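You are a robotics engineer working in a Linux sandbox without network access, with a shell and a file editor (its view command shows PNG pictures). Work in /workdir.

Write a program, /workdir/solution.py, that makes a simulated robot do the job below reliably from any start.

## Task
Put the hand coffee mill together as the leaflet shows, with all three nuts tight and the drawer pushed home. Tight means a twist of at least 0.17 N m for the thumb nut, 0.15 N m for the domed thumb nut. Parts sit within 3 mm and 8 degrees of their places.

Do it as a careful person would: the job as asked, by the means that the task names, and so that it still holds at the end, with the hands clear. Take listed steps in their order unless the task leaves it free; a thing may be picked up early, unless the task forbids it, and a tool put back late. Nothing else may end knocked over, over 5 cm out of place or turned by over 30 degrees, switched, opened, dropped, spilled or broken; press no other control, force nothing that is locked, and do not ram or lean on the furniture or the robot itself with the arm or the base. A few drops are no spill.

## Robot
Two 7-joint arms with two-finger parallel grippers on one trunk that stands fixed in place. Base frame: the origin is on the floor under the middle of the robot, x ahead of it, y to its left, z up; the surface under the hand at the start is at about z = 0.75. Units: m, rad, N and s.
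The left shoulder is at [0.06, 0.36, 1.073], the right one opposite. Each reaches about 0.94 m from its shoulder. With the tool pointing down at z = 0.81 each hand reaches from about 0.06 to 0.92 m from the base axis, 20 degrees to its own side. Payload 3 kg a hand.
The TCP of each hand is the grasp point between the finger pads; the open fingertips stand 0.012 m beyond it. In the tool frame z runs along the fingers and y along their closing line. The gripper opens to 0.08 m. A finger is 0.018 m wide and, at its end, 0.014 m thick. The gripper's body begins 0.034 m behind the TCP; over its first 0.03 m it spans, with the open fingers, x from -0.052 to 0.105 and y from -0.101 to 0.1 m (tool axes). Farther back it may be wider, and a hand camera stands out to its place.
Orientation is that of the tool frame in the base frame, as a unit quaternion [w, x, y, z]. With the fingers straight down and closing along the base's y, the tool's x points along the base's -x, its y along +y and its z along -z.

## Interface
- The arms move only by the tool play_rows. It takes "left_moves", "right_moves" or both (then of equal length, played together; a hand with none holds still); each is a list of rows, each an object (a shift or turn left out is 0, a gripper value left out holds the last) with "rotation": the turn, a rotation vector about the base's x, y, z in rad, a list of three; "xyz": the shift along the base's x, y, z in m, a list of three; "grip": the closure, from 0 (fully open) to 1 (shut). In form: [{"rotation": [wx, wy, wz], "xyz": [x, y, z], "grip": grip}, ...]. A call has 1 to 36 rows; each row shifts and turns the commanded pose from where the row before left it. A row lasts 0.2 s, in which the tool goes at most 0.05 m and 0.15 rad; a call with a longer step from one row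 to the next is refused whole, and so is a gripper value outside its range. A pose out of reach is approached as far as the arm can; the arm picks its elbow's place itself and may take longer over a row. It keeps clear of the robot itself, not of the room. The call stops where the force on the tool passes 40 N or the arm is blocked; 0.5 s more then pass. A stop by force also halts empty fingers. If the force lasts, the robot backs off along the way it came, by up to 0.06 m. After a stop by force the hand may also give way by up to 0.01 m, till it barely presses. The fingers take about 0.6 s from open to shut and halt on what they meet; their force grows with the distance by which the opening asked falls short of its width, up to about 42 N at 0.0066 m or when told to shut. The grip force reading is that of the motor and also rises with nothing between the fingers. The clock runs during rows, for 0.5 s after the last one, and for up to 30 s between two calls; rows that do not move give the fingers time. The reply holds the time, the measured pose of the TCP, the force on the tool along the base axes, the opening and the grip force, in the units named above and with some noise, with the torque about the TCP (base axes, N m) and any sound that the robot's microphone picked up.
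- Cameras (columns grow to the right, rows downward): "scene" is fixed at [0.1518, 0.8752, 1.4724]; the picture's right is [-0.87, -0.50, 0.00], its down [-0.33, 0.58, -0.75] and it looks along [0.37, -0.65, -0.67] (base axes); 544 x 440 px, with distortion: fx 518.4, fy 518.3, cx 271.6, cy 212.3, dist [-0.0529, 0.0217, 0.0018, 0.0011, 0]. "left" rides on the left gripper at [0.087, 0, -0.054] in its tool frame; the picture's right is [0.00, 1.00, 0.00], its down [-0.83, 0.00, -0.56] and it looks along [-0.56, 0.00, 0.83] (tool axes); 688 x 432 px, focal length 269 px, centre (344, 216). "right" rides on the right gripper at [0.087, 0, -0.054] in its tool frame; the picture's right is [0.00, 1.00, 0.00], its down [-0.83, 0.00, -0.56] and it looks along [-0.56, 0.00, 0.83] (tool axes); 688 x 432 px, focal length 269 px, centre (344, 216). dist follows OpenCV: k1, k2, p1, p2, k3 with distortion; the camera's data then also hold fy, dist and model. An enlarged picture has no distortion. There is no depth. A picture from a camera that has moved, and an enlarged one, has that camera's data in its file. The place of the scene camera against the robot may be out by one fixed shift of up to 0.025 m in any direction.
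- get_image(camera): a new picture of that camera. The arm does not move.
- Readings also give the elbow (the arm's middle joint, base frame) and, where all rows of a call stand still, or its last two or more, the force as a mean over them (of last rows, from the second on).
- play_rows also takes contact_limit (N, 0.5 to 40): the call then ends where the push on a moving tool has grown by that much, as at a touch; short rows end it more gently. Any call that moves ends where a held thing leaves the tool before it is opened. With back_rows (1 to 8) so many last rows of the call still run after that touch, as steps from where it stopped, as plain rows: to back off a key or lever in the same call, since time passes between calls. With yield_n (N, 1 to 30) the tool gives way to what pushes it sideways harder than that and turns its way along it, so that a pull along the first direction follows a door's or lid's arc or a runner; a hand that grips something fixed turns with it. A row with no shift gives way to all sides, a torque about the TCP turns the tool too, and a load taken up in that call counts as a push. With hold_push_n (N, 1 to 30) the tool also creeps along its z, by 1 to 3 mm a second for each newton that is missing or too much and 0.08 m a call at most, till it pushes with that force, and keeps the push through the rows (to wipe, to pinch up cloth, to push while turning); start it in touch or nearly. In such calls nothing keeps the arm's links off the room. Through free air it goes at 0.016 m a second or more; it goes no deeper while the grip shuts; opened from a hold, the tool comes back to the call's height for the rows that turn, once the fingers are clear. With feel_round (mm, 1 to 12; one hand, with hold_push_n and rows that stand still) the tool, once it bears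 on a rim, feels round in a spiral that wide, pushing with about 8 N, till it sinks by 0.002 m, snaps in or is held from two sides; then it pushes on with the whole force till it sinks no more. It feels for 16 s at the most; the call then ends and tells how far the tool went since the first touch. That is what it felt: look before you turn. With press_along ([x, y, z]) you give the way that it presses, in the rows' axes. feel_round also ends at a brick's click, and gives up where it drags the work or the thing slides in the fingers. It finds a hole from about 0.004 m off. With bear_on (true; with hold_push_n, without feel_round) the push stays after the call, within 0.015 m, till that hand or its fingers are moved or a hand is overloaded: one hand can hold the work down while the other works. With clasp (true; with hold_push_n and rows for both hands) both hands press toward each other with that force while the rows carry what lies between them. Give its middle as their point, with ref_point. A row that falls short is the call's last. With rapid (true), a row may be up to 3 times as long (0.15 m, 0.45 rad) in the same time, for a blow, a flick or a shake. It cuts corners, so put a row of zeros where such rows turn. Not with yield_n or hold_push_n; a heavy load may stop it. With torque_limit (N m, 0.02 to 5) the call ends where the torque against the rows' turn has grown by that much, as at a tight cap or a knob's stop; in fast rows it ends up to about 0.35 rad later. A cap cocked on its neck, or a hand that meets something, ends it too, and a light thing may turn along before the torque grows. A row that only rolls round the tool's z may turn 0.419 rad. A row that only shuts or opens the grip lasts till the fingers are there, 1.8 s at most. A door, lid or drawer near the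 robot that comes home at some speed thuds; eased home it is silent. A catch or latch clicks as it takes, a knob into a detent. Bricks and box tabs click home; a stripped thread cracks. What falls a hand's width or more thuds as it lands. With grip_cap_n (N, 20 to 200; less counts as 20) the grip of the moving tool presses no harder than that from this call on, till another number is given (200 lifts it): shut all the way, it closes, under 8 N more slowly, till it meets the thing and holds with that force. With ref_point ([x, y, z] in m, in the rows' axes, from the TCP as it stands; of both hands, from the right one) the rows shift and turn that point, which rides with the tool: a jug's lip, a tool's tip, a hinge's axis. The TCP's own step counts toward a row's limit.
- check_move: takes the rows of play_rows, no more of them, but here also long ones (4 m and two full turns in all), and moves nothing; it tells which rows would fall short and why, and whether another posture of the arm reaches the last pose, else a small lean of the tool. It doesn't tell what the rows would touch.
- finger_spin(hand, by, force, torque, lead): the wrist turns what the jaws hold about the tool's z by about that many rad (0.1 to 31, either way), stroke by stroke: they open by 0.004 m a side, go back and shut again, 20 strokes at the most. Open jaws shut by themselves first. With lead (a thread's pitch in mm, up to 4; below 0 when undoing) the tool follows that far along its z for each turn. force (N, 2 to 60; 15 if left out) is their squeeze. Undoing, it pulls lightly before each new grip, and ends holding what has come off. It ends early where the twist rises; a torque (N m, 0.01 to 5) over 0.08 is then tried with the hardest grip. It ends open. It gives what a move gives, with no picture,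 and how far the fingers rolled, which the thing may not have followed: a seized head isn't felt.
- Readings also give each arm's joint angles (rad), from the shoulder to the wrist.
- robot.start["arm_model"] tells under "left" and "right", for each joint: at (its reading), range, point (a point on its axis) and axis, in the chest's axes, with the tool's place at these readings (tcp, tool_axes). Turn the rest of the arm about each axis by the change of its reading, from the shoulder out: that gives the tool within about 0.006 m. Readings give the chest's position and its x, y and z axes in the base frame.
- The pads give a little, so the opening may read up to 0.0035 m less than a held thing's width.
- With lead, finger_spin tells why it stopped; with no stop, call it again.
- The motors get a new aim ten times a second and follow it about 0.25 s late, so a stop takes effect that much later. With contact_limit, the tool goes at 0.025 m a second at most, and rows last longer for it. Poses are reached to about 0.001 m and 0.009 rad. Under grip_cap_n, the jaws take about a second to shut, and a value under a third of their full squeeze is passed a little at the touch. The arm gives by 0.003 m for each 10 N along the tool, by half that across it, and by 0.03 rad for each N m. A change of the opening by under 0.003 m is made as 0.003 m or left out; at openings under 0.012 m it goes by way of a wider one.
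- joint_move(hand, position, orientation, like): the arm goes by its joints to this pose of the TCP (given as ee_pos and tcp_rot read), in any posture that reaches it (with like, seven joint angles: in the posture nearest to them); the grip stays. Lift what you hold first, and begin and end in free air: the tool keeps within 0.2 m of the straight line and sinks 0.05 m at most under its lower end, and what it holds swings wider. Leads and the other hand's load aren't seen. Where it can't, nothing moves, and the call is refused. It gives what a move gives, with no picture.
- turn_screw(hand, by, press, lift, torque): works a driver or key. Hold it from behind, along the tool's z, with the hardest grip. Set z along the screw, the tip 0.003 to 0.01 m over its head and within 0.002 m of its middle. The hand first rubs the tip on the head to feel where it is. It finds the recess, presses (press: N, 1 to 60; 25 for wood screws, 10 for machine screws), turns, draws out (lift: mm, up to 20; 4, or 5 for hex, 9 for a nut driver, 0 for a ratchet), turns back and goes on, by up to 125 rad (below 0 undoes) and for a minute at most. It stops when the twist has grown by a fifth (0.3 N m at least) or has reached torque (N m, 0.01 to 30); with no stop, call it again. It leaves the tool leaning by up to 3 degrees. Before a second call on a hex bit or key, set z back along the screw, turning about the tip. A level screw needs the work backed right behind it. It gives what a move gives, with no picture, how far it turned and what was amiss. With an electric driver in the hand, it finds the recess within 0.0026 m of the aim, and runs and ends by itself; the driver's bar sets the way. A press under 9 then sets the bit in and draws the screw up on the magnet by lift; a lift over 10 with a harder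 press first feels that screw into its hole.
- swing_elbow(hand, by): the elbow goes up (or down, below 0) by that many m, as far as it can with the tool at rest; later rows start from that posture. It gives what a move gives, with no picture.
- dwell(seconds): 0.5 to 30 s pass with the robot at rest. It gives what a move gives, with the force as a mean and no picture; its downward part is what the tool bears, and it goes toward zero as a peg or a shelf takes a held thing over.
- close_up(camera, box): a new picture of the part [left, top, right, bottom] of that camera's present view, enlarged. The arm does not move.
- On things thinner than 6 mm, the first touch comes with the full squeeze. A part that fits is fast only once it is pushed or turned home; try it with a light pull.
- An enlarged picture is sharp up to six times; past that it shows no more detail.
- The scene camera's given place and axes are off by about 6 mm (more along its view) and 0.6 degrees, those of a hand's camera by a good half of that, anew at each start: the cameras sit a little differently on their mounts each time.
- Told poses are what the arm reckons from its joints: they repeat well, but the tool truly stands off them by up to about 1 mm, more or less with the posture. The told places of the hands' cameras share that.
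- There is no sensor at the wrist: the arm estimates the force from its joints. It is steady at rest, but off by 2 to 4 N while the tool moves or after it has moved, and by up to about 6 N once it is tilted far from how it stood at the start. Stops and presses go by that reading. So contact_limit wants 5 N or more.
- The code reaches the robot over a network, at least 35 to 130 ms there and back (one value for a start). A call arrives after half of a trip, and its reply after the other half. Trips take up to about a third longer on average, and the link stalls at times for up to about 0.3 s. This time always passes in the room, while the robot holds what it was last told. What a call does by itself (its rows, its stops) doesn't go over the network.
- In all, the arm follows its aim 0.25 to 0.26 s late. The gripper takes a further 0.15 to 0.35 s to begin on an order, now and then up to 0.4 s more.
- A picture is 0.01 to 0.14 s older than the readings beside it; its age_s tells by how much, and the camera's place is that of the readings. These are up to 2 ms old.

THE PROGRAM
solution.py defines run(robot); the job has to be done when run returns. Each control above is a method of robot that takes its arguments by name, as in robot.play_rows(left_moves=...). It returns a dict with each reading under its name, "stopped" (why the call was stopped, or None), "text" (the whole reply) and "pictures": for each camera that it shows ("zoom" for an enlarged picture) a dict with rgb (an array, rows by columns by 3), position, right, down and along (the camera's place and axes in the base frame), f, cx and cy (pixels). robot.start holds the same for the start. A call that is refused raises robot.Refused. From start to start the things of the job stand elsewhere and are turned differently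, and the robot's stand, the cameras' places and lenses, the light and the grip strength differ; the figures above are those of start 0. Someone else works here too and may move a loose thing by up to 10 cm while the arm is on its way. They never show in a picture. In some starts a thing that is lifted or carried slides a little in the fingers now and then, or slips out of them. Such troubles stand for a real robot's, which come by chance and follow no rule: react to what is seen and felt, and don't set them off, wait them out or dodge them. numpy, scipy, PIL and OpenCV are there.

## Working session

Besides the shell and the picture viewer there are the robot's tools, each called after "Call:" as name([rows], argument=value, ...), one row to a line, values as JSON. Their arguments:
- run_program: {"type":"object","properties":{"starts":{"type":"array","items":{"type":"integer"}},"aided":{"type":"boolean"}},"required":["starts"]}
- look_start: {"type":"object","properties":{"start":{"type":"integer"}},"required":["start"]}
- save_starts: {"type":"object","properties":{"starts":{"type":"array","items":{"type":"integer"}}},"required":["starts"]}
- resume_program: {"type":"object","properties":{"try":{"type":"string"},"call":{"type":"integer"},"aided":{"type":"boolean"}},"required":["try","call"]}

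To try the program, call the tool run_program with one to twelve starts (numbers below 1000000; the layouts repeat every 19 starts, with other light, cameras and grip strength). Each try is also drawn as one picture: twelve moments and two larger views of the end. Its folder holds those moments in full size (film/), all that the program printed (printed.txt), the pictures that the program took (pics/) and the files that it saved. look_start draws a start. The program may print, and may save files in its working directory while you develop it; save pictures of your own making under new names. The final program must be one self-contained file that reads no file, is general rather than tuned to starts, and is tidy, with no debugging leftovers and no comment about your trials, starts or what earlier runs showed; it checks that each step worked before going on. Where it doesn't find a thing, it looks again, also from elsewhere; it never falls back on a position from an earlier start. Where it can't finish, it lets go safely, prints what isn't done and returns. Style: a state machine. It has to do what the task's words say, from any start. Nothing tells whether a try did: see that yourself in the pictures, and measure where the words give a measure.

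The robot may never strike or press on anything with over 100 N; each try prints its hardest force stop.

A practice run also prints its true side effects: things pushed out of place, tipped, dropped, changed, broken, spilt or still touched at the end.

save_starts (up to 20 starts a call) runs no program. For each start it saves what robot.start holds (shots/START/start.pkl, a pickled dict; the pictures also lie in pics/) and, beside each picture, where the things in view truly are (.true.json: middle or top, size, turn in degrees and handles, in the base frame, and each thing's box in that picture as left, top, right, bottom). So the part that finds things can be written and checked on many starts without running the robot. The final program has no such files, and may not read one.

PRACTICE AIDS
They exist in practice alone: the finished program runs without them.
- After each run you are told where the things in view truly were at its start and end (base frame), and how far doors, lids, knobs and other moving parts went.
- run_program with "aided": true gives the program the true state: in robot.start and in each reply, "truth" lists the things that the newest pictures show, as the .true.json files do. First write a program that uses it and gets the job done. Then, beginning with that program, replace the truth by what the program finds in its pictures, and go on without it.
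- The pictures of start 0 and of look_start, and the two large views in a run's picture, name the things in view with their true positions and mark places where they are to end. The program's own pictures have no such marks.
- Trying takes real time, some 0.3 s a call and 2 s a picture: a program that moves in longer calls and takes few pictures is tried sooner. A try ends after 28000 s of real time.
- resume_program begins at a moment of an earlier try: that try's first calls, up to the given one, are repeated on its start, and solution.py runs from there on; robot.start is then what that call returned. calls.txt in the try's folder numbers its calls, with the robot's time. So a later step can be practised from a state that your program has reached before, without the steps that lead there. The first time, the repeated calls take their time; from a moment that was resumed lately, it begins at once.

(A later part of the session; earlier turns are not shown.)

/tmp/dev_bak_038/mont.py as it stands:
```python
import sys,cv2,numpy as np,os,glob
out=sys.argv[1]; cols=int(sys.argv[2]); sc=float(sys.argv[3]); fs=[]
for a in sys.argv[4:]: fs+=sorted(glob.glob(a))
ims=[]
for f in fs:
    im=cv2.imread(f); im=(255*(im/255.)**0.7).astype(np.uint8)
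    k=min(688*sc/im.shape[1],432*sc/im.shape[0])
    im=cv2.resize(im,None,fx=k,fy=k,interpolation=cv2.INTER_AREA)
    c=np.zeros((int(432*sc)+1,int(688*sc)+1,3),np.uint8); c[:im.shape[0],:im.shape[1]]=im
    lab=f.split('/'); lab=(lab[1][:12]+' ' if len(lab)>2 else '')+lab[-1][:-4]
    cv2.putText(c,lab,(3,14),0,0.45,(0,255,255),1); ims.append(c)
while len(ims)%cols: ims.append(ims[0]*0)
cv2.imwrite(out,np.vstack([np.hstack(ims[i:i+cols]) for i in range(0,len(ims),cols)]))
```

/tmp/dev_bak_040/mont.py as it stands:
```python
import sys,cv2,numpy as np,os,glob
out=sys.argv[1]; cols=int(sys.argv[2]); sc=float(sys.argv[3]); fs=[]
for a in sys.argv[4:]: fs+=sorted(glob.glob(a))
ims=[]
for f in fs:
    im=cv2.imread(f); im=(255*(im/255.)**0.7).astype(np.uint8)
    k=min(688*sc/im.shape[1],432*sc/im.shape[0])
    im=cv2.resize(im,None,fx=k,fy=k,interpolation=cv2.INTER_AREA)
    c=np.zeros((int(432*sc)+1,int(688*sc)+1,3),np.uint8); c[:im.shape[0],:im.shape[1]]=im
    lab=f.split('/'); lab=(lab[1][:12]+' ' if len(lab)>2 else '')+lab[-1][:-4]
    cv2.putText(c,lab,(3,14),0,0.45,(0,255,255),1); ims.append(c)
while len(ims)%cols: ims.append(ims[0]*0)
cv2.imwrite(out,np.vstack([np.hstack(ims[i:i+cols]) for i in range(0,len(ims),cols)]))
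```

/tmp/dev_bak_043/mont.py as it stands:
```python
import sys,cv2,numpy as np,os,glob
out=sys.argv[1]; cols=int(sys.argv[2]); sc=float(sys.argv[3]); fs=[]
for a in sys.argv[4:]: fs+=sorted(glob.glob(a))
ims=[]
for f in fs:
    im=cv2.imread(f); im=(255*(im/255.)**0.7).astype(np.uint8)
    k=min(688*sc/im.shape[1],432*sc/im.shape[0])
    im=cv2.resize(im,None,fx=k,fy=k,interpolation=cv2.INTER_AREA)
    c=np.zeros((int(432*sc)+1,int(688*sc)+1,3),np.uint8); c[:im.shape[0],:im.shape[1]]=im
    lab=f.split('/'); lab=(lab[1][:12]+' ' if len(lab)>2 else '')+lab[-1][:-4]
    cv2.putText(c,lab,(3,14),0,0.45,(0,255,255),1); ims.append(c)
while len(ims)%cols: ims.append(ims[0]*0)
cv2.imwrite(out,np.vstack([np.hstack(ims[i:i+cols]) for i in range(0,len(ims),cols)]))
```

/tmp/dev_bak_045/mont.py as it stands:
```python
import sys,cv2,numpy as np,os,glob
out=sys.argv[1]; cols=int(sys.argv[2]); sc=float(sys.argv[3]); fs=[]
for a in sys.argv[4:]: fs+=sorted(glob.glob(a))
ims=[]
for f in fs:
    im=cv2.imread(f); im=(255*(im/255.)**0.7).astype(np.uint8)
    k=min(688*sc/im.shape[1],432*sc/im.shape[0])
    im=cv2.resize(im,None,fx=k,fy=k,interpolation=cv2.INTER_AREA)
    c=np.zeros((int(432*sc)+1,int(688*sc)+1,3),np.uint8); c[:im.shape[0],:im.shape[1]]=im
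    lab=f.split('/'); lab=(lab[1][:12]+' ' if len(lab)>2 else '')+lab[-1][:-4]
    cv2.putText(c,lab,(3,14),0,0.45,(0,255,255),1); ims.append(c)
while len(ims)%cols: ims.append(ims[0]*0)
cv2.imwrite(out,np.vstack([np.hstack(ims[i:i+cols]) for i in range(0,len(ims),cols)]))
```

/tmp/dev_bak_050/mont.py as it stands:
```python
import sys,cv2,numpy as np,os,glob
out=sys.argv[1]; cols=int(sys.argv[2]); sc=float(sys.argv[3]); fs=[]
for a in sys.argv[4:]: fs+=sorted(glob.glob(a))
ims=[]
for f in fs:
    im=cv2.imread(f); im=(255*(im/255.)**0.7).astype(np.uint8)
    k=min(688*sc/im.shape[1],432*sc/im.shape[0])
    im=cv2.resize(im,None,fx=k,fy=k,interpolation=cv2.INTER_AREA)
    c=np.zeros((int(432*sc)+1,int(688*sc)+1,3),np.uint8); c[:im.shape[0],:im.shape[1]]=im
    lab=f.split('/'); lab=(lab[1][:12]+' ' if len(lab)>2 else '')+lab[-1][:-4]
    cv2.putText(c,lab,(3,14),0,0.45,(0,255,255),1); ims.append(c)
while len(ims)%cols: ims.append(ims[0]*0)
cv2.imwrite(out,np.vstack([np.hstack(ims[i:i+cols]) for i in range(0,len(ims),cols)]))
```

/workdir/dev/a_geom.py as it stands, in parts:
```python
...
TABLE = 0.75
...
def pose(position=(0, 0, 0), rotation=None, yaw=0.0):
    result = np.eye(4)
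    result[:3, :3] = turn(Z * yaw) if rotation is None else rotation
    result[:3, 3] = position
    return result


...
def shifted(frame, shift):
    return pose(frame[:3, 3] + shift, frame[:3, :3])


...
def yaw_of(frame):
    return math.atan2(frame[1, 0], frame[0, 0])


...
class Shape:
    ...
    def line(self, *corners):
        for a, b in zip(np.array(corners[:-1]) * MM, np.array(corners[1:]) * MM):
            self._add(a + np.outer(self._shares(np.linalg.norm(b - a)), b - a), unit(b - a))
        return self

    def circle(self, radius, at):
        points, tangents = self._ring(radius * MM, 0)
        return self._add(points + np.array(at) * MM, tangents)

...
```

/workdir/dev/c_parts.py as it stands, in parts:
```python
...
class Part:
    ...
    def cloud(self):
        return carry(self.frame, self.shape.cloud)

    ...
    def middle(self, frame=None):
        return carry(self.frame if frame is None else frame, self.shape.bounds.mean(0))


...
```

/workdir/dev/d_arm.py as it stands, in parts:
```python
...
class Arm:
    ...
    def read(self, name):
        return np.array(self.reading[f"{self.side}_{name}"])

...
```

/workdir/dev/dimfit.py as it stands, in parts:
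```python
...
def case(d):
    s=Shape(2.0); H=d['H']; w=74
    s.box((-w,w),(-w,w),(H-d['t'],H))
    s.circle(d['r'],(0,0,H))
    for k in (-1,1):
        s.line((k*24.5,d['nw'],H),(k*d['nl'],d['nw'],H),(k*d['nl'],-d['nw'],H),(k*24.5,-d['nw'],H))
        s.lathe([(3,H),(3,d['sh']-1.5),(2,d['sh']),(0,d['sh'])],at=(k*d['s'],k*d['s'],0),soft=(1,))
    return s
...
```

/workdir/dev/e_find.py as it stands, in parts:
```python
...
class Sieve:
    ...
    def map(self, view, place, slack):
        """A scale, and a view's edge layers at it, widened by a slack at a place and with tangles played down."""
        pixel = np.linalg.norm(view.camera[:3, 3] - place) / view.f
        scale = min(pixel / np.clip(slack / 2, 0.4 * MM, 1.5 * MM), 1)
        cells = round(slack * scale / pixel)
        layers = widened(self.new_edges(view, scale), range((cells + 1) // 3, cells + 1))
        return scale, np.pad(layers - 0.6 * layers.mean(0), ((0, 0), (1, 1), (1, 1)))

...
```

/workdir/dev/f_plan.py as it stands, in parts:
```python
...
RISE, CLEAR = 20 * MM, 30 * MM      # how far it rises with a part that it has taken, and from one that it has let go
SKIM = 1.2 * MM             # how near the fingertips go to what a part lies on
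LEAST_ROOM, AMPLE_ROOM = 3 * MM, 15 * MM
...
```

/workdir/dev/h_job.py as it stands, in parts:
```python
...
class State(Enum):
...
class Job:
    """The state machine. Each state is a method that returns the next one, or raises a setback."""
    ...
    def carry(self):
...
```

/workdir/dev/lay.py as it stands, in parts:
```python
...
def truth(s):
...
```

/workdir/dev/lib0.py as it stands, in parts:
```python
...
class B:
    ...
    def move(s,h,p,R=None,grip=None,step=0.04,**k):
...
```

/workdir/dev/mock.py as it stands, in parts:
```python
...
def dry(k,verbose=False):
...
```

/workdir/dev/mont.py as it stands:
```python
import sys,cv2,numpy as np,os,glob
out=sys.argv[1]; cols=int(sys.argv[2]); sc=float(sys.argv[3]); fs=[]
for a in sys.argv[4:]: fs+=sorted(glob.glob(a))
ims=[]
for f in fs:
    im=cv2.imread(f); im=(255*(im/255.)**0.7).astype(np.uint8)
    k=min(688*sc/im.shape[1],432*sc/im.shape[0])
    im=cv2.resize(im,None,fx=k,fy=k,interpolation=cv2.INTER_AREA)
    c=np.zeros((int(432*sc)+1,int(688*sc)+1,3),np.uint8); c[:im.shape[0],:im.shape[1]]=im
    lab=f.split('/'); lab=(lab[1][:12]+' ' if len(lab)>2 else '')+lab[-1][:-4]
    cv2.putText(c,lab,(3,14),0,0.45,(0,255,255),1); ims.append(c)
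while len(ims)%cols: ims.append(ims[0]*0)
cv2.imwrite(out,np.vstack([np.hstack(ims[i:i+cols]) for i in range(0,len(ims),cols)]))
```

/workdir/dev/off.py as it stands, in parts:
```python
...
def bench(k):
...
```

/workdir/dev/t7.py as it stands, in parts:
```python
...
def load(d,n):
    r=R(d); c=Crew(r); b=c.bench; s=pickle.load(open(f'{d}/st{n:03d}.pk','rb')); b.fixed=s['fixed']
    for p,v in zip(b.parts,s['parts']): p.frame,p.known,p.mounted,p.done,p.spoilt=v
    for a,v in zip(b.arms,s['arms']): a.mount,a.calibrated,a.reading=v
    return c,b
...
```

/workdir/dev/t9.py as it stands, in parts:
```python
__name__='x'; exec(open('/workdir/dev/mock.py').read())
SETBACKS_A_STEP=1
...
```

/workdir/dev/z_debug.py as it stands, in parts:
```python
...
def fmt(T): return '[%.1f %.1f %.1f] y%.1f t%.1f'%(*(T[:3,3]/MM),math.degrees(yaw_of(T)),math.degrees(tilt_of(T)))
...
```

```bash
cd /workdir && sed -i 's/^SKIM = 1.2 \* MM /SKIM = 1.6 * MM /' dev/f_plan.py && grep -n "^SKIM" dev/f_plan.py && cat dev/mock.py dev/lay.py; ls dev
```

```text
10:SKIM = 1.6 * MM             # how near the fingertips go to what a part lies on
exec(open('/workdir/dev/off.py').read())
import traceback
class Mock:
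    class Refused(Exception): pass
    def __init__(s,k):
        s.start=pickle.load(open(f'/workdir/shots/{k}/start.pkl','rb')); s.r={k:v for k,v in s.start.items() if k!='pictures'}; s.t=0; s.n=0; s.block=0; s.pics=0; s.jm=0; s.se=0
        s.A={n:Arm(s,n) for n in('left','right')}; s.q={n:a.joints for n,a in s.A.items()}; s.o={n:.08 for n in s.A}; s.watch=None
    def reply(s,**k):
        s.n+=1
        for n,a in s.A.items():
            T=a.links(s.q[n])[0]; x,y,z,w=Rotation.from_matrix(T[:3,:3]).as_quat()
            s.r.update({n+'_ee_pos':T[:3,3],n+'_tcp_rot':[w,x,y,z],n+'_joint angles':s.q[n],n+'_opening':s.o[n]})
        return dict(s.r,stopped=None,**k)
    def play_rows(s,left_moves=None,right_moves=None,contact_limit=None,**kw):
        n='left' if left_moves else 'right'; rows=left_moves or right_moves; a=s.A[n]; T=a.links(s.q[n])[0]; assert 0<len(rows)<=36
        for r in rows:
            d,w=np.array(r.get('xyz',[0,0,0.])),np.array(r.get('rotation',[0,0,0.]))
            if np.linalg.norm(d)>.05 or np.linalg.norm(w)>(.419 if np.linalg.norm(np.cross(w,T[:3,2]))<.02 else .15): raise s.Refused('row too long %s %s'%(d,w))
            T=nudged(T,np.r_[d,w]); s.t+=.2
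            for _ in range(4): s.q[n]=np.clip(a._approach(T,s.q[n])[0],*a.limits.T)
            if 'grip' in r:
                o=.08*(1-r['grip']); s.t+=.6
                if o>s.block: s.block=0
                s.o[n]=max(o,s.block)
            if s.watch: s.watch(n,a.links(s.q[n])[0],s.q[n])
        s.t+=.6; return s.reply()
    def joint_move(s,hand,position,orientation,like):
        s.jm+=1; s.t+=2; q0=s.q[hand]; s.q[hand]=np.array(like)
        for u in np.linspace(0,1,12):
            q=q0+(s.q[hand]-q0)*u
            if s.watch: s.watch(hand,s.A[hand].links(q)[0],q)
        return s.reply()
    def swing_elbow(s,hand,by):
        a=s.A[hand]; T=a.links(s.q[hand])[0]; s.se+=1; s.t+=1.2
        for _ in range(60):
            q=s.q[hand]; t,pv,ax=a.links(q); J=np.vstack([np.cross(ax,t[:3,3]-pv).T,.3*ax.T]); n=np.linalg.svd(J)[2][-1]
            c=[a._approach(T,a._approach(T,q+d*n)[0])[0] for d in(-.06,0,.06)]; c=[x for x in c if a.slack(x)>0] or [q]; s.q[hand]=min(c,key=a.droop)
        return s.reply()
def dry(k,verbose=False):
    B=bench(k); m=Mock(k); j=Job(m); b=j.bench; c=j.crew; near={}
    b.fixed=B.fixed
    for p,q in zip(b.parts,B.parts):
        p.frame,p.known=q.frame,q.known
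        if not p.known: p.frame,p.known=pose((.36,.1+.06*b.parts.index(p),TABLE)),True
    def look(arm,points=None): m.pics+=1; return 1
    Arm.look=look; c.screened=lambda v:v
    def cal(arm,views,*a): arm.calibrated=True; assert len(views)>1; near['views '+arm.side]=len(views)
    c.calibrate=cal; c.orient_case=lambda v:0
    def survey(): c.tour((0*X,-.07*X,.07*Y)); cal(b.left,c.circle_case(b.left))
    c.survey=survey
    c.sight=lambda arm,*a,**k:bool(c.look(arm)); c.sight_case=c.sight_crank=lambda arm:c.look(arm); c.sight_square=lambda arm:bool(c.look(arm))
    g=j.grasp
    def grasp():
        og=Arm.grip
        def gr(a,o):
            if o==0: m.block=j.move.hold.width
            og(a,o)
        Arm.grip=gr
        try: return g()
        finally: Arm.grip=og
    j.grasp=grasp
    def rd(nut,h,sw):
        a=b.left; t=j.over_nut(nut,h)[0]; a.go(t); q=a.joints; a.play(a.stroke_rows(sw,.025,SCREW_OPENING)); assert np.abs(a.joints-q).max()<.05,'stroke hits a limit'; nut.frame=shifted(nut.frame,-Z*nut.rest_of_way*MM); m.t+=nut.rest_of_way*6.28/sw*4.7
    j.run_down=rd
    def watch(n,T,q):
        a=m.A[n]; o='right' if n=='left' else 'left'; O=m.A[o]; oc=O.cloud(O.links(m.q[o])[0],m.q[o],m.o[o])
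        own=j.move.hold.part if j.move else None
        for tag,cl in(('things',b.cloud(own,j.step)),('arm',oc)):
            d=min(room(T,m.o[n],cl,1) if tag=='things' else gap_to_boxes(carry(inverse(T),cl),HULL),a.forearm_room(q,cl))
            if d<(.001 if tag=='things' else .015): key=(tag,j.step.name,S[0],n); (verbose and print('NEAR',key,round(d*1000),fmt(T),round(a.forearm_room(q,cl)*1000))); near[key]=min(near.get(key,99),round(d*1000))
    m.watch=watch; S=['']
    for st in State:
        if st is not State.END:
            def w(f=getattr(j,st.name.lower()),nm=st.name):
                S[0]=nm
                if verbose: print('%5.0f'%m.t,nm,j.step.name,m.q['left'].round(1))
                try: return f()
                except Setback as e:
                    print('   in',nm,[x.name for x in traceback.extract_tb(e.__traceback__)][1:],fmt(b.left.tool),m.q['left'].round(1)); raise
            setattr(j,st.name.lower(),w)
    t0=time.time(); j.run(); print('== %d: %.0f s, %d calls, %d pics, %d jm, %d se, cpu %.0f'%(k,m.t,m.n,m.pics,m.jm,m.se,time.time()-t0),near,flush=True); return j,m
if __name__=='__main__':
    SETBACKS_A_STEP=2
    for k in map(int,sys.argv[1:]): dry(k,len(sys.argv)==2)
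import json,glob,cv2,numpy as np,sys,math
sys.path.insert(0,'/workdir/dev')
def truth(s):
    T={}
    for f in sorted(glob.glob(f'/workdir/shots/{s}/pics/*.true.json')):
        d=json.load(open(f)); d=d if isinstance(d,list) else d.get('things',d)
        for t in d: T[(t['name'],tuple(t['centre']))]=t
    try:
        import sv
        for k in (s+19,):
            for t in sv.load(k)[1]: T[(t['name'],tuple(t['centre']))]=t
    except Exception as e: pass
    return list(T.values())
if __name__=='__main__':
    ims=[]
    for s in range(19):
        im=np.full((330,400,3),255,np.uint8); k=320
        P=lambda x,y:(int((0.8-y)*k),int((1.1-x)*k))
        for t in truth(s):
            c=t['centre']; a=math.radians(t['yaw']); w,d=t['size'][:2]
            pts=np.array([P(c[0]+math.cos(a)*u*w/2-math.sin(a)*v*d/2,c[1]+math.sin(a)*u*w/2+math.cos(a)*v*d/2) for u,v in((1,1),(1,-1),(-1,-1),(-1,1))])
            cv2.polylines(im,[pts],True,(0,0,0),1)
            n=t['name']; lab={'mill case':'C','burr spindle':'S','ring burr':'R','hopper':'H','thumb nut':'n','thrust collar':'c','crank':'K','domed thumb nut':'d','grounds drawer':'D'}.get(n,n[:3])
            cv2.putText(im,lab,P(c[0],c[1]),0,.45,(200,0,0),1)
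            if n=='mill case': cv2.line(im,tuple(pts[1]),tuple(pts[2]),(0,0,255),3)
        cv2.putText(im,str(s),(3,18),0,.6,(0,0,255),2); cv2.rectangle(im,(0,0),(399,329),(128,128,128),1)
        for y in (.36,-.36): cv2.circle(im,P(.06,y),int(.8*k),(0,180,0),1)
        ims.append(im)
    ims.append(ims[0]*0)
    cv2.imwrite('/workdir/m1.png',np.vstack([np.hstack(ims[i:i+5]) for i in range(0,20,5)]))
a_geom.py
b_fit.py
build.sh
c_parts.py
d_arm.py
dim2.py
dim3.py
dimfit.py
e_find.py
f_plan.py
g_crew.py
h_job.py
lay.py
lg.sh
lib0.py
mock.py
mont.py
mosaic.py
mount0.npy
off.py
rect.py
res.sh
st.py
sv.py
t1.py
t10.py
t11.py
t12.py
t13.py
t14.py
t15.py
t16.py
t17.py
t18.py
t19.py
t2.py
t20.py
t21.py
t22.py
t23.py
t24.py
t25.py
t26.py
t27.py
t28.py
t29.py
t3.py
t30.py
t31.py
t32.py
t33.py
t34.py
t35.py
t36.py
t37.py
t38.py
t39.py
t4.py
t40.py
t41.py
t42.py
t43.py
t44.py
t45.py
t46.py
t47.py
t48.py
t49.py
t5.py
t50.py
t51.py
t52.py
t6.py
t7.py
t8.py
t9.py
tv.py
x1.py
x2.py
x3.py
x4.py
x5.py
z_debug.py
z_drop.py
z_res.py
z_x1.py
```

```bash
cd /workdir && sed -n 278,398p dev/f_plan.py
```

```text
            key = (hold.arm.side, *np.round(tool[:3] * [30, 30, 30, 1000]).astype(int).flat)
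            if key not in scores:
                tools = [shifted(tool, way) for way in (0 * Z, Z * CLEAR, back + Z * CLEAR, back)]
                scores[key] = self.ease(hold.arm, tools, hold.width + TO_LET_GO, cloud)
            if scores[key] is not None and (best[0] is None or scores[key] > best[0]):
                best = scores[key], entry
        return best

    def direct(self, arm, part, frame, scores, any_will_do=False):
        """The best move that takes a part from a frame straight onto the mill, if there is one."""
        cloud, best = self.cloud(part), (-math.inf, None)
        for cost, grip, width in grasps(part, frame, True):
            if 2 * (AMPLE_ROOM + 6 * MM) - cost <= best[0] or (any_will_do and best[1]):
                break
            hold = Hold(arm, part, grip, width)
            there, entry = self.landing(hold, cloud, scores)
            here = None if there is None else self.taking(hold, frame, cloud)
            if here is not None:
                swing = abs(wrap(heading_of(entry @ grip) - heading_of(frame @ grip)))
                best = max(best, (here + there - cost - 0.3 * MM * swing, Move(hold, entry, True)), key=lambda e: e[0])
        return best[1]

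    def free_spots(self, near, cloud):
        """A few places on the table, well apart, with much room about them and not far from a point."""
        grid = np.array(list(product(np.arange(0.38, 0.72, 0.02), np.arange(-0.1, 0.66, 0.02))))
        gaps = cKDTree(cloud[:, :2]).query(grid)[0]
        spots = []
        for i in np.argsort(0.12 * np.linalg.norm(grid - near[:2], axis=1) - np.minimum(gaps, 0.16)):
            if len(spots) < 4 and all(np.linalg.norm(grid[i] - spot) > 0.09 for spot in spots):
                spots.append(grid[i])
        return spots

    @staticmethod
    def lay_down(hold):
        """The lean at which a held part is best put on the table, and how it then comes to lie at heading 0."""
        shape, up, best = hold.part.shape, hold.grip[2, :3], (math.inf, None, None)
        for lean in (math.atan2(up[0], -up[2]), *np.arange(-0.59, 1.2, 0.07)):
            tool = stance((0, 0, 0), 0, lean)
            frame = tool @ inverse(hold.grip)
            drop = max(lowest(shape, frame) - underside(tool), 0)
            lying = toppled(shape, frame[:3, :3], Y) if drop < 12 * MM and abs(lean) < 1.2 else None
            if lying is not None:
                tilt = math.acos(np.clip(abs(lying[2, 2]) if hold.part.reversible else lying[2, 2], -1, 1))
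                fall = np.linalg.norm(turn_between(frame, lying))
                cost = tilt + 0.4 * fall + 3 * max(fall - 0.7, 0) + drop / (20 * MM) + 0.6 * max(abs(lean) - 0.9, 0)
                best = min(best, (cost, lean, lying), key=lambda entry: entry[0])
        return best

    def set_downs(self, hold, spots, cloud, heading):
        """Places on the table for a held part, as (its pose when let go, its pose at rest)."""
        _, lean, lying = self.lay_down(hold)
        shape = hold.part.shape
        for spot, swing in product(spots if lean is not None else (), sorted(np.arange(-6, 6) * math.pi / 6, key=abs)):
            poses = []
            for frame in (stance((0, 0, 0), 0, lean) @ inverse(hold.grip), pose(rotation=lying)):
                frame = pose(yaw=heading + swing) @ frame
                poses.append(shifted(frame, [*spot - hold.part.middle(frame)[:2], TABLE - lowest(shape, frame)]))
            poses[0] = shifted(poses[0], Z * max(TABLE - underside(poses[0] @ hold.grip), 0))
            tool = poses[0] @ hold.grip
            if (gap_to_boxes(carry(inverse(poses[0]), cloud), shape.bounds[None]) > AMPLE_ROOM
                    and self.ease(hold.arm, [tool, shifted(tool, Z * HOVER)], hold.width + TO_LET_GO, cloud)):
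                yield poses

    def staged(self, arm, part, suits):
        """A move that puts a part on the table in a pose that suits a test, and as upright as it can."""
        cloud = self.cloud(part)
        holds = sorted(self.holds([arm], part, cloud), key=lambda entry: 0.15 * self.lay_down(entry[0])[0] - entry[1])
        spots = self.free_spots(part.middle(), cloud)
        for hold, _ in holds[:6]:
            for goal, lying in islice(self.set_downs(hold, spots, cloud, heading_of(part.frame @ hold.grip)), 16):
                if suits(lying):
                    return Move(hold, goal, False)
        return None

    def rights(self, hold):
        """Whether a part can be put down from a hold a good deal more upright than it lies."""
        lying = self.lay_down(hold)[2]
        return lying is not None and tilt_of(lying) < tilt_of(hold.part.frame) - 0.5

    def aside(self, part, *spared):
        """A move that takes a loose part to a free place, away from the spared clouds too."""
        cloud = self.cloud(part)
        spots = self.free_spots(part.middle(), np.vstack([self.cloud(), *spared]))
        for hold, _ in sorted(self.holds(self.arms, part, cloud, True), key=lambda entry: -entry[1]):
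            for goal, _ in self.set_downs(hold, spots, np.vstack([cloud, *spared]), heading_of(part.frame @ hold.grip)):
                return Move(hold, goal, False)
        return None

    def built(self, part):
        """A cloud over the fixed things and over the mill as it will stand when a part's turn comes."""
        frame, earlier = self.case.frame, self.parts[1:self.parts.index(part)]
        near = self.fixed[np.linalg.norm(self.fixed - frame[:3, 3], axis=1) < 0.7]
        places = [(one, frame @ one.entry) for one in earlier]
        if part is self.dome:
            places += [(self.crank, frame @ self.crank.entry @ pose(yaw=k * math.pi / 4)) for k in range(1, 8)]
        return np.vstack([near, self.case.cloud, *(self.bulk(*place) for place in places)])

    def barred(self, part, stage):
        """Whether the mill, built up to a stage, keeps both hands from a part where it lies."""
        return (apart(part.frame, self.case.frame) < 0.3 and not any(self.holds(self.arms, part, self.built(stage)))
                and any(self.holds(self.arms, part, self.fixed)))

    def onward(self, part):
        """A move that fits a part, or else one that lays it down in a better way; None if there is none."""
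        def nearer(lying):
            return (tilt_of(lying) < tilt_of(part.frame) - 0.5
                    or any(self.direct(arm, part, lying, scores, True) for arm in self.arms))

        def rightable(lying):
            return any(self.taking(hold, lying, cloud) for hold in righting)

        cloud, scores = self.cloud(part), {}
        move = (first(self.direct(arm, part, part.frame, scores) for arm in self.arms)
                or first(self.staged(arm, part, nearer) for arm in self.arms))
        if move is None and tilt_of(part.frame) > 0.5:
            holds = (Hold(arm, part, *grasp[1:]) for arm in self.arms for grasp in grasps(part, part.frame, False))
            righting = [hold for hold in holds if self.rights(hold)]
            move = first(self.staged(arm, part, rightable) for arm in self.arms)
        return move

    def hindrances(self, part):
```

```bash
cd /workdir && cat > dev/t53.py <<'EOF'
__name__='x'; exec(open('/workdir/dev/mock.py').read())
P={}; gaps=[]
for k in range(19):
    B=bench(k); T=lay.truth(k); sh=[np.array(t['centre'])-(.628,-.165,.816) for t in T if 'vanilla' in t['name']][0]
    for p in B.parts:
        if p.known: P.setdefault(p.name.replace('first ','').replace('second ',''),[]).append((*p.middle()[:2],*(p.middle()-sh)[:2]))
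    K=[p for p in B.parts if p.known]
    g=[(cKDTree(a.cloud[:,:2]).query(b.cloud[::5,:2])[0].min(),a.name,b.name) for i,a in enumerate(K) for b in K[:i]]
    f=[(cKDTree(B.fixed[B.fixed[:,2]<TABLE+.03,:2]).query(a.cloud[::5,:2])[0].min(),a.name) for a in K]
    print(k,sh.round(2)[:2],[(round(x[0]*1000),x[1][:5],x[2][:5]) for x in sorted(g)[:2]],[(round(x[0]*1000),x[1][:5]) for x in sorted(f)[:2]],'case',(B.case.frame[:2,3]).round(2),round(math.degrees(yaw_of(B.case.frame))))
for n,v in P.items(): v=np.array(v); print(n,len(v),v.min(0).round(2),v.max(0).round(2))
pickle.dump(P,open('/tmp/P.pk','wb'))
EOF
OMP_NUM_THREADS=1 python3 dev/t53.py
```

```text
0 [0. 0.] [(25, 'colla', 'case'), (40, 'spind', 'case')] [(45, 'domed'), (46, 'spind')] case [0.62 0.27] -2
1 [0.05 0.05] [(25, 'colla', 'hoppe'), (27, 'secon', 'ring ')] [(26, 'case'), (70, 'colla')] case [0.76 0.3 ] -173
2 [0. 0.] [(45, 'colla', 'ring '), (60, 'spind', 'case')] [(17, 'colla'), (52, 'drawe')] case [0.66 0.21] -170
3 [0. 0.] [(19, 'ring ', 'case'), (34, 'crank', 'first')] [(11, 'colla'), (26, 'secon')] case [0.66 0.26] -85
4 [0. 0.] [(26, 'secon', 'first'), (38, 'domed', 'colla')] [(16, 'case'), (35, 'first')] case [0.7  0.29] 57
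5 [-0.05  0.05] [(33, 'crank', 'secon'), (51, 'ring ', 'case')] [(27, 'ring '), (32, 'crank')] case [0.62 0.33] 152
6 [0. 0.] [(34, 'spind', 'case'), (47, 'colla', 'case')] [(36, 'spind'), (59, 'case')] case [0.64 0.26] 174
7 [-0.05  0.05] [(32, 'crank', 'first'), (34, 'domed', 'case')] [(2, 'domed'), (31, 'case')] case [0.66 0.3 ] -91
8 [-0.05  0.05] [(37, 'domed', 'case'), (65, 'domed', 'hoppe')] [(20, 'case'), (39, 'crank')] case [0.65 0.28] -175
9 [0. 0.] [(32, 'domed', 'case'), (43, 'ring ', 'case')] [(12, 'colla'), (21, 'case')] case [0.72 0.2 ] 180
10 [-0.05  0.05] [(32, 'colla', 'spind'), (47, 'spind', 'case')] [(53, 'colla'), (53, 'ring ')] case [0.48 0.32] 66
11 [0. 0.] [(48, 'spind', 'case'), (49, 'domed', 'secon')] [(60, 'drawe'), (63, 'crank')] case [0.5 0.2] -36
12 [0. 0.] [(25, 'domed', 'case'), (33, 'crank', 'case')] [(26, 'spind'), (31, 'drawe')] case [0.67 0.26] -91
13 [0. 0.] [(25, 'colla', 'secon'), (32, 'drawe', 'first')] [(69, 'crank'), (76, 'hoppe')] case [0.66 0.21] -88
14 [0.  0.1] [(41, 'crank', 'ring '), (43, 'ring ', 'case')] [(5, 'colla'), (44, 'drawe')] case [0.66 0.36] -90
15 [0.05 0.05] [(34, 'crank', 'secon'), (40, 'ring ', 'case')] [(39, 'colla'), (75, 'drawe')] case [0.5  0.08] 10
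16 [-0.05  0.05] [(40, 'crank', 'first'), (40, 'crank', 'ring ')] [(5, 'hoppe'), (23, 'case')] case [0.65 0.3 ] 76
17 [-0.05  0.1 ] [(23, 'colla', 'case'), (43, 'domed', 'crank')] [(11, 'case'), (25, 'domed')] case [0.66 0.4 ] -85
18 [0.05 0.  ] [(30, 'ring ', 'spind'), (34, 'colla', 'case')] [(14, 'hoppe'), (24, 'domed')] case [0.7  0.19] 180
case 19 [0.48 0.08 0.45 0.02] [0.76 0.4  0.72 0.3 ]
spindle 19 [0.36 0.1  0.41 0.1 ] [0.76 0.6  0.76 0.6 ]
ring burr 19 [0.4  0.1  0.44 0.1 ] [0.62 0.51 0.66 0.46]
hopper 19 [0.43 0.47 0.43 0.47] [0.74 0.72 0.75 0.62]
thumb nut 38 [ 0.32 -0.04  0.37 -0.04] [0.87 0.47 0.92 0.42]
collar 19 [0.39 0.18 0.44 0.16] [0.77 0.68 0.77 0.63]
crank 19 [ 0.43 -0.04  0.43 -0.08] [0.82 0.34 0.79 0.29]
domed nut 19 [ 0.42 -0.08  0.42 -0.08] [0.82 0.42 0.82 0.39]
drawer 19 [ 0.36 -0.07  0.36 -0.07] [0.85 0.17 0.85 0.17]
```

```bash
cd /workdir && cat > dev/t54.py <<'EOF'
__name__='x'; exec(open('/workdir/dev/mock.py').read())
SETBACKS_A_STEP=2
P=pickle.load(open('/tmp/P.pk','rb')); _bench=bench; SEED=[0]
def bench(k):
    B=_bench(k); rng=np.random.default_rng(SEED[0]); sh=[np.array(t['centre'])-(.628,-.165,.816) for t in lay.truth(k) if 'vanilla' in t['name']][0]
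    tree=cKDTree(B.fixed[B.fixed[:,2]<TABLE+.14,:2])
    while True:
        clouds=[]
        for p in (B.case,B.drawer,B.hopper,B.crank,B.ring,B.spindle,B.collar,*B.nuts,B.dome):
            v=np.array(P[p.name.replace('first ','').replace('second ','')])[:,2:]
            for _ in range(300):
                xy=v[rng.integers(len(v))]+rng.normal(0,.05,2); xy=np.clip(xy,v.min(0)-.01,v.max(0)+.01)+sh[:2]
                F=pose((0,0,TABLE),yaw=rng.uniform(-math.pi,math.pi)); F=shifted(F,[*(xy-p.middle(F)[:2]),0]); p.frame,p.known=F,True; c=p.cloud[::3]
                low=B.fixed[B.fixed[:,2]<c[:,2].max()+.02]
                if (cKDTree(low[:,:2]).query(c[:,:2])[0].min()>.012 and all(t.query(c[:,:2])[0].min()>.022 for t in clouds) and c[:,0].min()>.3
                    and not (B.fixed[np.linalg.norm(B.fixed[:,:2]-xy,axis=1)<.03,2]>TABLE+.03).any() and not ((xy[0]>B.fixed[:,0])&(abs(xy[1]-B.fixed[:,1])<.01)&(B.fixed[:,2]>TABLE+.2)).any()): clouds.append(cKDTree(p.cloud[:,:2])); break
            else: break
        else: return B
_p=Job.plan
def plan(j):
    r=_p(j)
    if r is State.GRASP and not j.move.fitting: print('   ',j.step.name,':',j.move.hold.arm.side,j.move.hold.part.name,fmt(j.move.hold.part.frame)[:-10],'->',fmt(j.move.goal)[:-10])
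    return r
Job.plan=plan
def rnd(s,verbose=False):
    SEED[0]=s; print('seed',s,fmt(bench(s%19).case.frame)); return dry(s%19,verbose)
if len(sys.argv)>1:
  for s in map(int,sys.argv[1:]):
    try: rnd(s)
    except AssertionError as e: print('ASSERT',s,e)
EOF
(OMP_NUM_THREADS=1 nohup python3 dev/t54.py $(seq 0 2 79) > /tmp/r0.txt 2>&1 &); (OMP_NUM_THREADS=1 nohup python3 dev/t54.py $(seq 1 2 79) > /tmp/r1.txt 2>&1 &); sleep 570; cat /tmp/r0.txt /tmp/r1.txt | cut -c1-140 | grep -v "^    "
```

```text
seed 0 [696.4 285.0 750.0] yaw -174.1 tilt 0.00
The mill is put together.
== 0: 801 s, 190 calls, 122 pics, 0 jm, 3 se, cpu 270 {'views left': 4, ('things', 'ring burr', 'SEAT', 'left'): 1, ('things', 'domed nut', 
seed 2 [440.0 15.0 750.0] yaw -146.9 tilt 0.00
The mill is put together.
== 2: 830 s, 181 calls, 121 pics, 0 jm, 3 se, cpu 34 {'views left': 4, ('things', 'ring burr', 'SEAT', 'left'): 1, ('things', 'domed nut', '
seed 4 [653.3 292.2 750.0] yaw -150.9 tilt 0.00
The mill is put together.
== 4: 830 s, 172 calls, 114 pics, 0 jm, 5 se, cpu 31 {'views left': 4, ('things', 'ring burr', 'SEAT', 'left'): 1, ('things', 'domed nut', '
seed 6 [463.7 263.1 750.0] yaw 62.8 tilt 0.00
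The mill is put together.
== 6: 930 s, 212 calls, 135 pics, 1 jm, 12 se, cpu 48 {'views left': 4, ('things', 'ring burr', 'SEAT', 'left'): 1, ('things', 'domed nut', 
seed 8 [545.2 190.9 750.0] yaw 103.9 tilt 0.00
   in SHOVE ['shove'] [545.2 190.9 983.2] yaw 103.9 tilt 128.43 [ 0.5  0.4  0.1  1.8 -0.6  1.7 -0.6]
first thumb nut: no hand could take it as it lay
first thumb nut: 'int' object has no attribute 'camera'
Not done: first thumb nut, second thumb nut, collar, crank, domed nut, drawer.
== 8: 176 s, 74 calls, 57 pics, 0 jm, 3 se, cpu 80 {'views left': 4, ('things', 'ring burr', 'SEAT', 'left'): 1}
seed 10 [576.7 270.9 750.0] yaw -126.3 tilt 0.00
The mill is put together.
== 10: 812 s, 167 calls, 111 pics, 0 jm, 1 se, cpu 40 {'views left': 4, ('things', 'ring burr', 'SEAT', 'left'): 1, ('things', 'domed nut', 
seed 12 [553.3 237.1 750.0] yaw -115.5 tilt 0.00
The mill is put together.
== 12: 816 s, 180 calls, 118 pics, 0 jm, 1 se, cpu 49 {'views left': 4, ('things', 'ring burr', 'SEAT', 'left'): 1, ('things', 'domed nut', 
seed 1 [736.9 259.0 750.0] yaw -34.9 tilt 0.00
The mill is put together.
== 1: 924 s, 217 calls, 142 pics, 0 jm, 5 se, cpu 74 {'views left': 4, ('things', 'ring burr', 'SEAT', 'left'): 1, ('things', 'domed nut', '
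seed 3 [440.0 45.9 750.0] yaw 29.6 tilt 0.00
The mill is put together.
== 3: 841 s, 190 calls, 124 pics, 3 jm, 5 se, cpu 52 {'views left': 4, ('things', 'ring burr', 'SEAT', 'left'): 1, ('things', 'domed nut', '
seed 5 [557.8 302.6 750.0] yaw -77.1 tilt 0.00
The mill is put together.
== 5: 842 s, 180 calls, 130 pics, 1 jm, 4 se, cpu 51 {'views left': 4, ('things', 'ring burr', 'SEAT', 'left'): 1, ('things', 'domed nut', '
seed 7 [428.3 200.4 750.0] yaw -178.1 tilt 0.00
The mill is put together.
== 7: 849 s, 192 calls, 122 pics, 0 jm, 8 se, cpu 44 {'views left': 4, ('things', 'ring burr', 'SEAT', 'left'): 1, 'views right': 4, ('thing
seed 9 [715.1 147.2 750.0] yaw 99.9 tilt 0.00
The mill is put together.
== 9: 846 s, 201 calls, 126 pics, 0 jm, 5 se, cpu 97 {'views left': 4, ('things', 'ring burr', 'SEAT', 'left'): 1, 'views right': 4, ('thing
seed 11 [642.1 180.6 750.0] yaw -154.6 tilt 0.00
The mill is put together.
== 11: 859 s, 174 calls, 111 pics, 2 jm, 2 se, cpu 26 {'views left': 4, ('things', 'ring burr', 'SEAT', 'left'): 1, ('things', 'domed nut', 
seed 13 [556.1 312.0 750.0] yaw -85.9 tilt 0.00
The mill is put together.
== 13: 860 s, 193 calls, 134 pics, 0 jm, 8 se, cpu 53 {'views left': 4, ('things', 'ring burr', 'SEAT', 'left'): 1, ('things', 'domed nut', 
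seed 15 [731.7 232.8 750.0] yaw 78.8 tilt 0.00
   in SHOVE ['shove'] [731.7 262.8 983.2] yaw 33.8 tilt 128.43 [ 0.2  0.3 -0.   2.  -1.4  0.6 -1.2]
first thumb nut: no hand could take it as it lay
first thumb nut: 'int' object has no attribute 'project'
Not done: first thumb nut, second thumb nut, collar, crank, domed nut, drawer.
== 15: 198 s, 78 calls, 57 pics, 1 jm, 4 se, cpu 103 {'views left': 4}
seed 17 [629.9 333.0 750.0] yaw -47.5 tilt 0.00
The mill is put together.
== 17: 857 s, 183 calls, 130 pics, 0 jm, 6 se, cpu 37 {'views left': 4, ('things', 'ring burr', 'SEAT', 'left'): 1, ('things', 'domed nut', 
```

```bash
cd /workdir && cat > dev/t55.py <<'EOF'
import sys; seeds=list(map(int,sys.argv[1:])); sys.argv=sys.argv[:1]
exec(open('/workdir/dev/t54.py').read())
def draw(b,name):
    im=np.full((900,1000,3),255,np.uint8); Q=lambda p:np.c_[(0.8-p[:,1])*900,(1.1-p[:,0])*900].astype(int)
    for (u,v),z in zip(Q(b.fixed),b.fixed[:,2]): cv2.circle(im,(int(u),int(v)),1,(200,200-int((z-TABLE)*700),200),-1)
    for p in b.parts:
        for u,v in Q(p.cloud[::2]): cv2.circle(im,(int(u),int(v)),1,(60,60,60) if not p.mounted else (0,120,0),-1)
        cv2.putText(im,p.name[:6],tuple(map(int,Q(p.middle()[None])[0])),0,.5,(255,0,0),1)
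    a,c=Q(carry(b.case.frame,np.array([[-.04,-.076,0],[.04,-.076,0]]))); cv2.line(im,tuple(map(int,a)),tuple(map(int,c)),(0,0,255),3)
    cv2.circle(im,tuple(map(int,Q(np.array([[.06,.36]]))[0])),10,(0,0,0),2); cv2.imwrite(name,im)
for s in seeds:
    SEED[0]=s; draw(bench(s%19),'/tmp/s%d.png'%s)
EOF
python3 dev/t55.py 8 15 && python3 dev/mont.py /tmp/m.png 2 0.75 /tmp/s8.png /tmp/s15.png; grep -A8 "^seed 8 " /tmp/r0.txt | cut -c1-170; grep -A8 "^seed 15 " /tmp/r1.txt | cut -c1-170
```

```text
seed 8 [545.2 190.9 750.0] yaw 103.9 tilt 0.00
    case : left case [545.2 190.9 750.0] yaw 103.9 -> [545.2 190.9 750.0] yaw 148.9
   in SHOVE ['shove'] [545.2 190.9 983.2] yaw 103.9 tilt 128.43 [ 0.5  0.4  0.1  1.8 -0.6  1.7 -0.6]
first thumb nut: no hand could take it as it lay
first thumb nut: 'int' object has no attribute 'camera'
Not done: first thumb nut, second thumb nut, collar, crank, domed nut, drawer.
== 8: 176 s, 74 calls, 57 pics, 0 jm, 3 se, cpu 80 {'views left': 4, ('things', 'ring burr', 'SEAT', 'left'): 1}
seed 10 [576.7 270.9 750.0] yaw -126.3 tilt 0.00
    case : left case [576.7 270.9 750.0] yaw -126.3 -> [576.7 270.9 750.0] yaw -156.3
seed 15 [731.7 232.8 750.0] yaw 78.8 tilt 0.00
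    case : left case [731.7 232.8 750.0] yaw 78.8 -> [731.7 262.8 750.0] yaw -26.2
   in SHOVE ['shove'] [731.7 262.8 983.2] yaw 33.8 tilt 128.43 [ 0.2  0.3 -0.   2.  -1.4  0.6 -1.2]
first thumb nut: no hand could take it as it lay
first thumb nut: 'int' object has no attribute 'project'
Not done: first thumb nut, second thumb nut, collar, crank, domed nut, drawer.
== 15: 198 s, 78 calls, 57 pics, 1 jm, 4 se, cpu 103 {'views left': 4}
seed 17 [629.9 333.0 750.0] yaw -47.5 tilt 0.00
    hopper : left domed nut [561.8 426.2 750.0] yaw -54.7 -> [400.0 500.0 750.0] yaw -54.7
```

View /tmp/m.png

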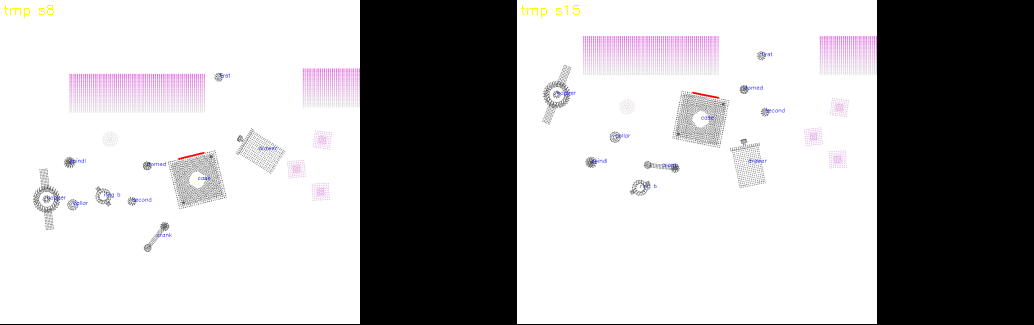

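```bash
cd /workdir && cat dev/a_geom.py | head -60; sleep 540; cat /tmp/r0.txt /tmp/r1.txt | grep -c "^=="
```

```text
import math
from collections import Counter, namedtuple
from contextlib import suppress
from dataclasses import dataclass, replace
from enum import Enum, auto
from functools import cached_property
from itertools import islice, product

import cv2
import numpy as np
from scipy.spatial import ConvexHull, cKDTree
from scipy.spatial.transform import Rotation

MM = 1e-3
X, Y, Z = np.eye(3)
TABLE = 0.75
NEAR_EDGE = 0.25            # the table begins beyond this x


class Setback(Exception):
    """A step did not go as planned."""


# --------------------------------------------------------------------------- poses

def turn(vector):
    return cv2.Rodrigues(np.asarray(vector, float))[0]


def turn_between(start, end):
    """The rotation vector, in the outer axes, that takes one orientation to another."""
    return Rotation.from_matrix(end[:3, :3] @ start[:3, :3].T).as_rotvec()


def pose(position=(0, 0, 0), rotation=None, yaw=0.0):
    result = np.eye(4)
    result[:3, :3] = turn(Z * yaw) if rotation is None else rotation
    result[:3, 3] = position
    return result


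def inverse(frame):
    return pose(-frame[:3, :3].T @ frame[:3, 3], frame[:3, :3].T)


def carry(frame, points):
    return np.asarray(points) @ frame[:3, :3].T + frame[:3, 3]


def nudged(frame, step):
    """The frame shifted by step[:3] and turned about its origin by step[3:], in the outer axes."""
    return pose(frame[:3, 3] + step[:3], turn(step[3:]) @ frame[:3, :3])


def shifted(frame, shift):
    return pose(frame[:3, 3] + shift, frame[:3, :3])


def at_height(frame, z):
    return shifted(frame, Z * (z - frame[2, 3]))
36
```

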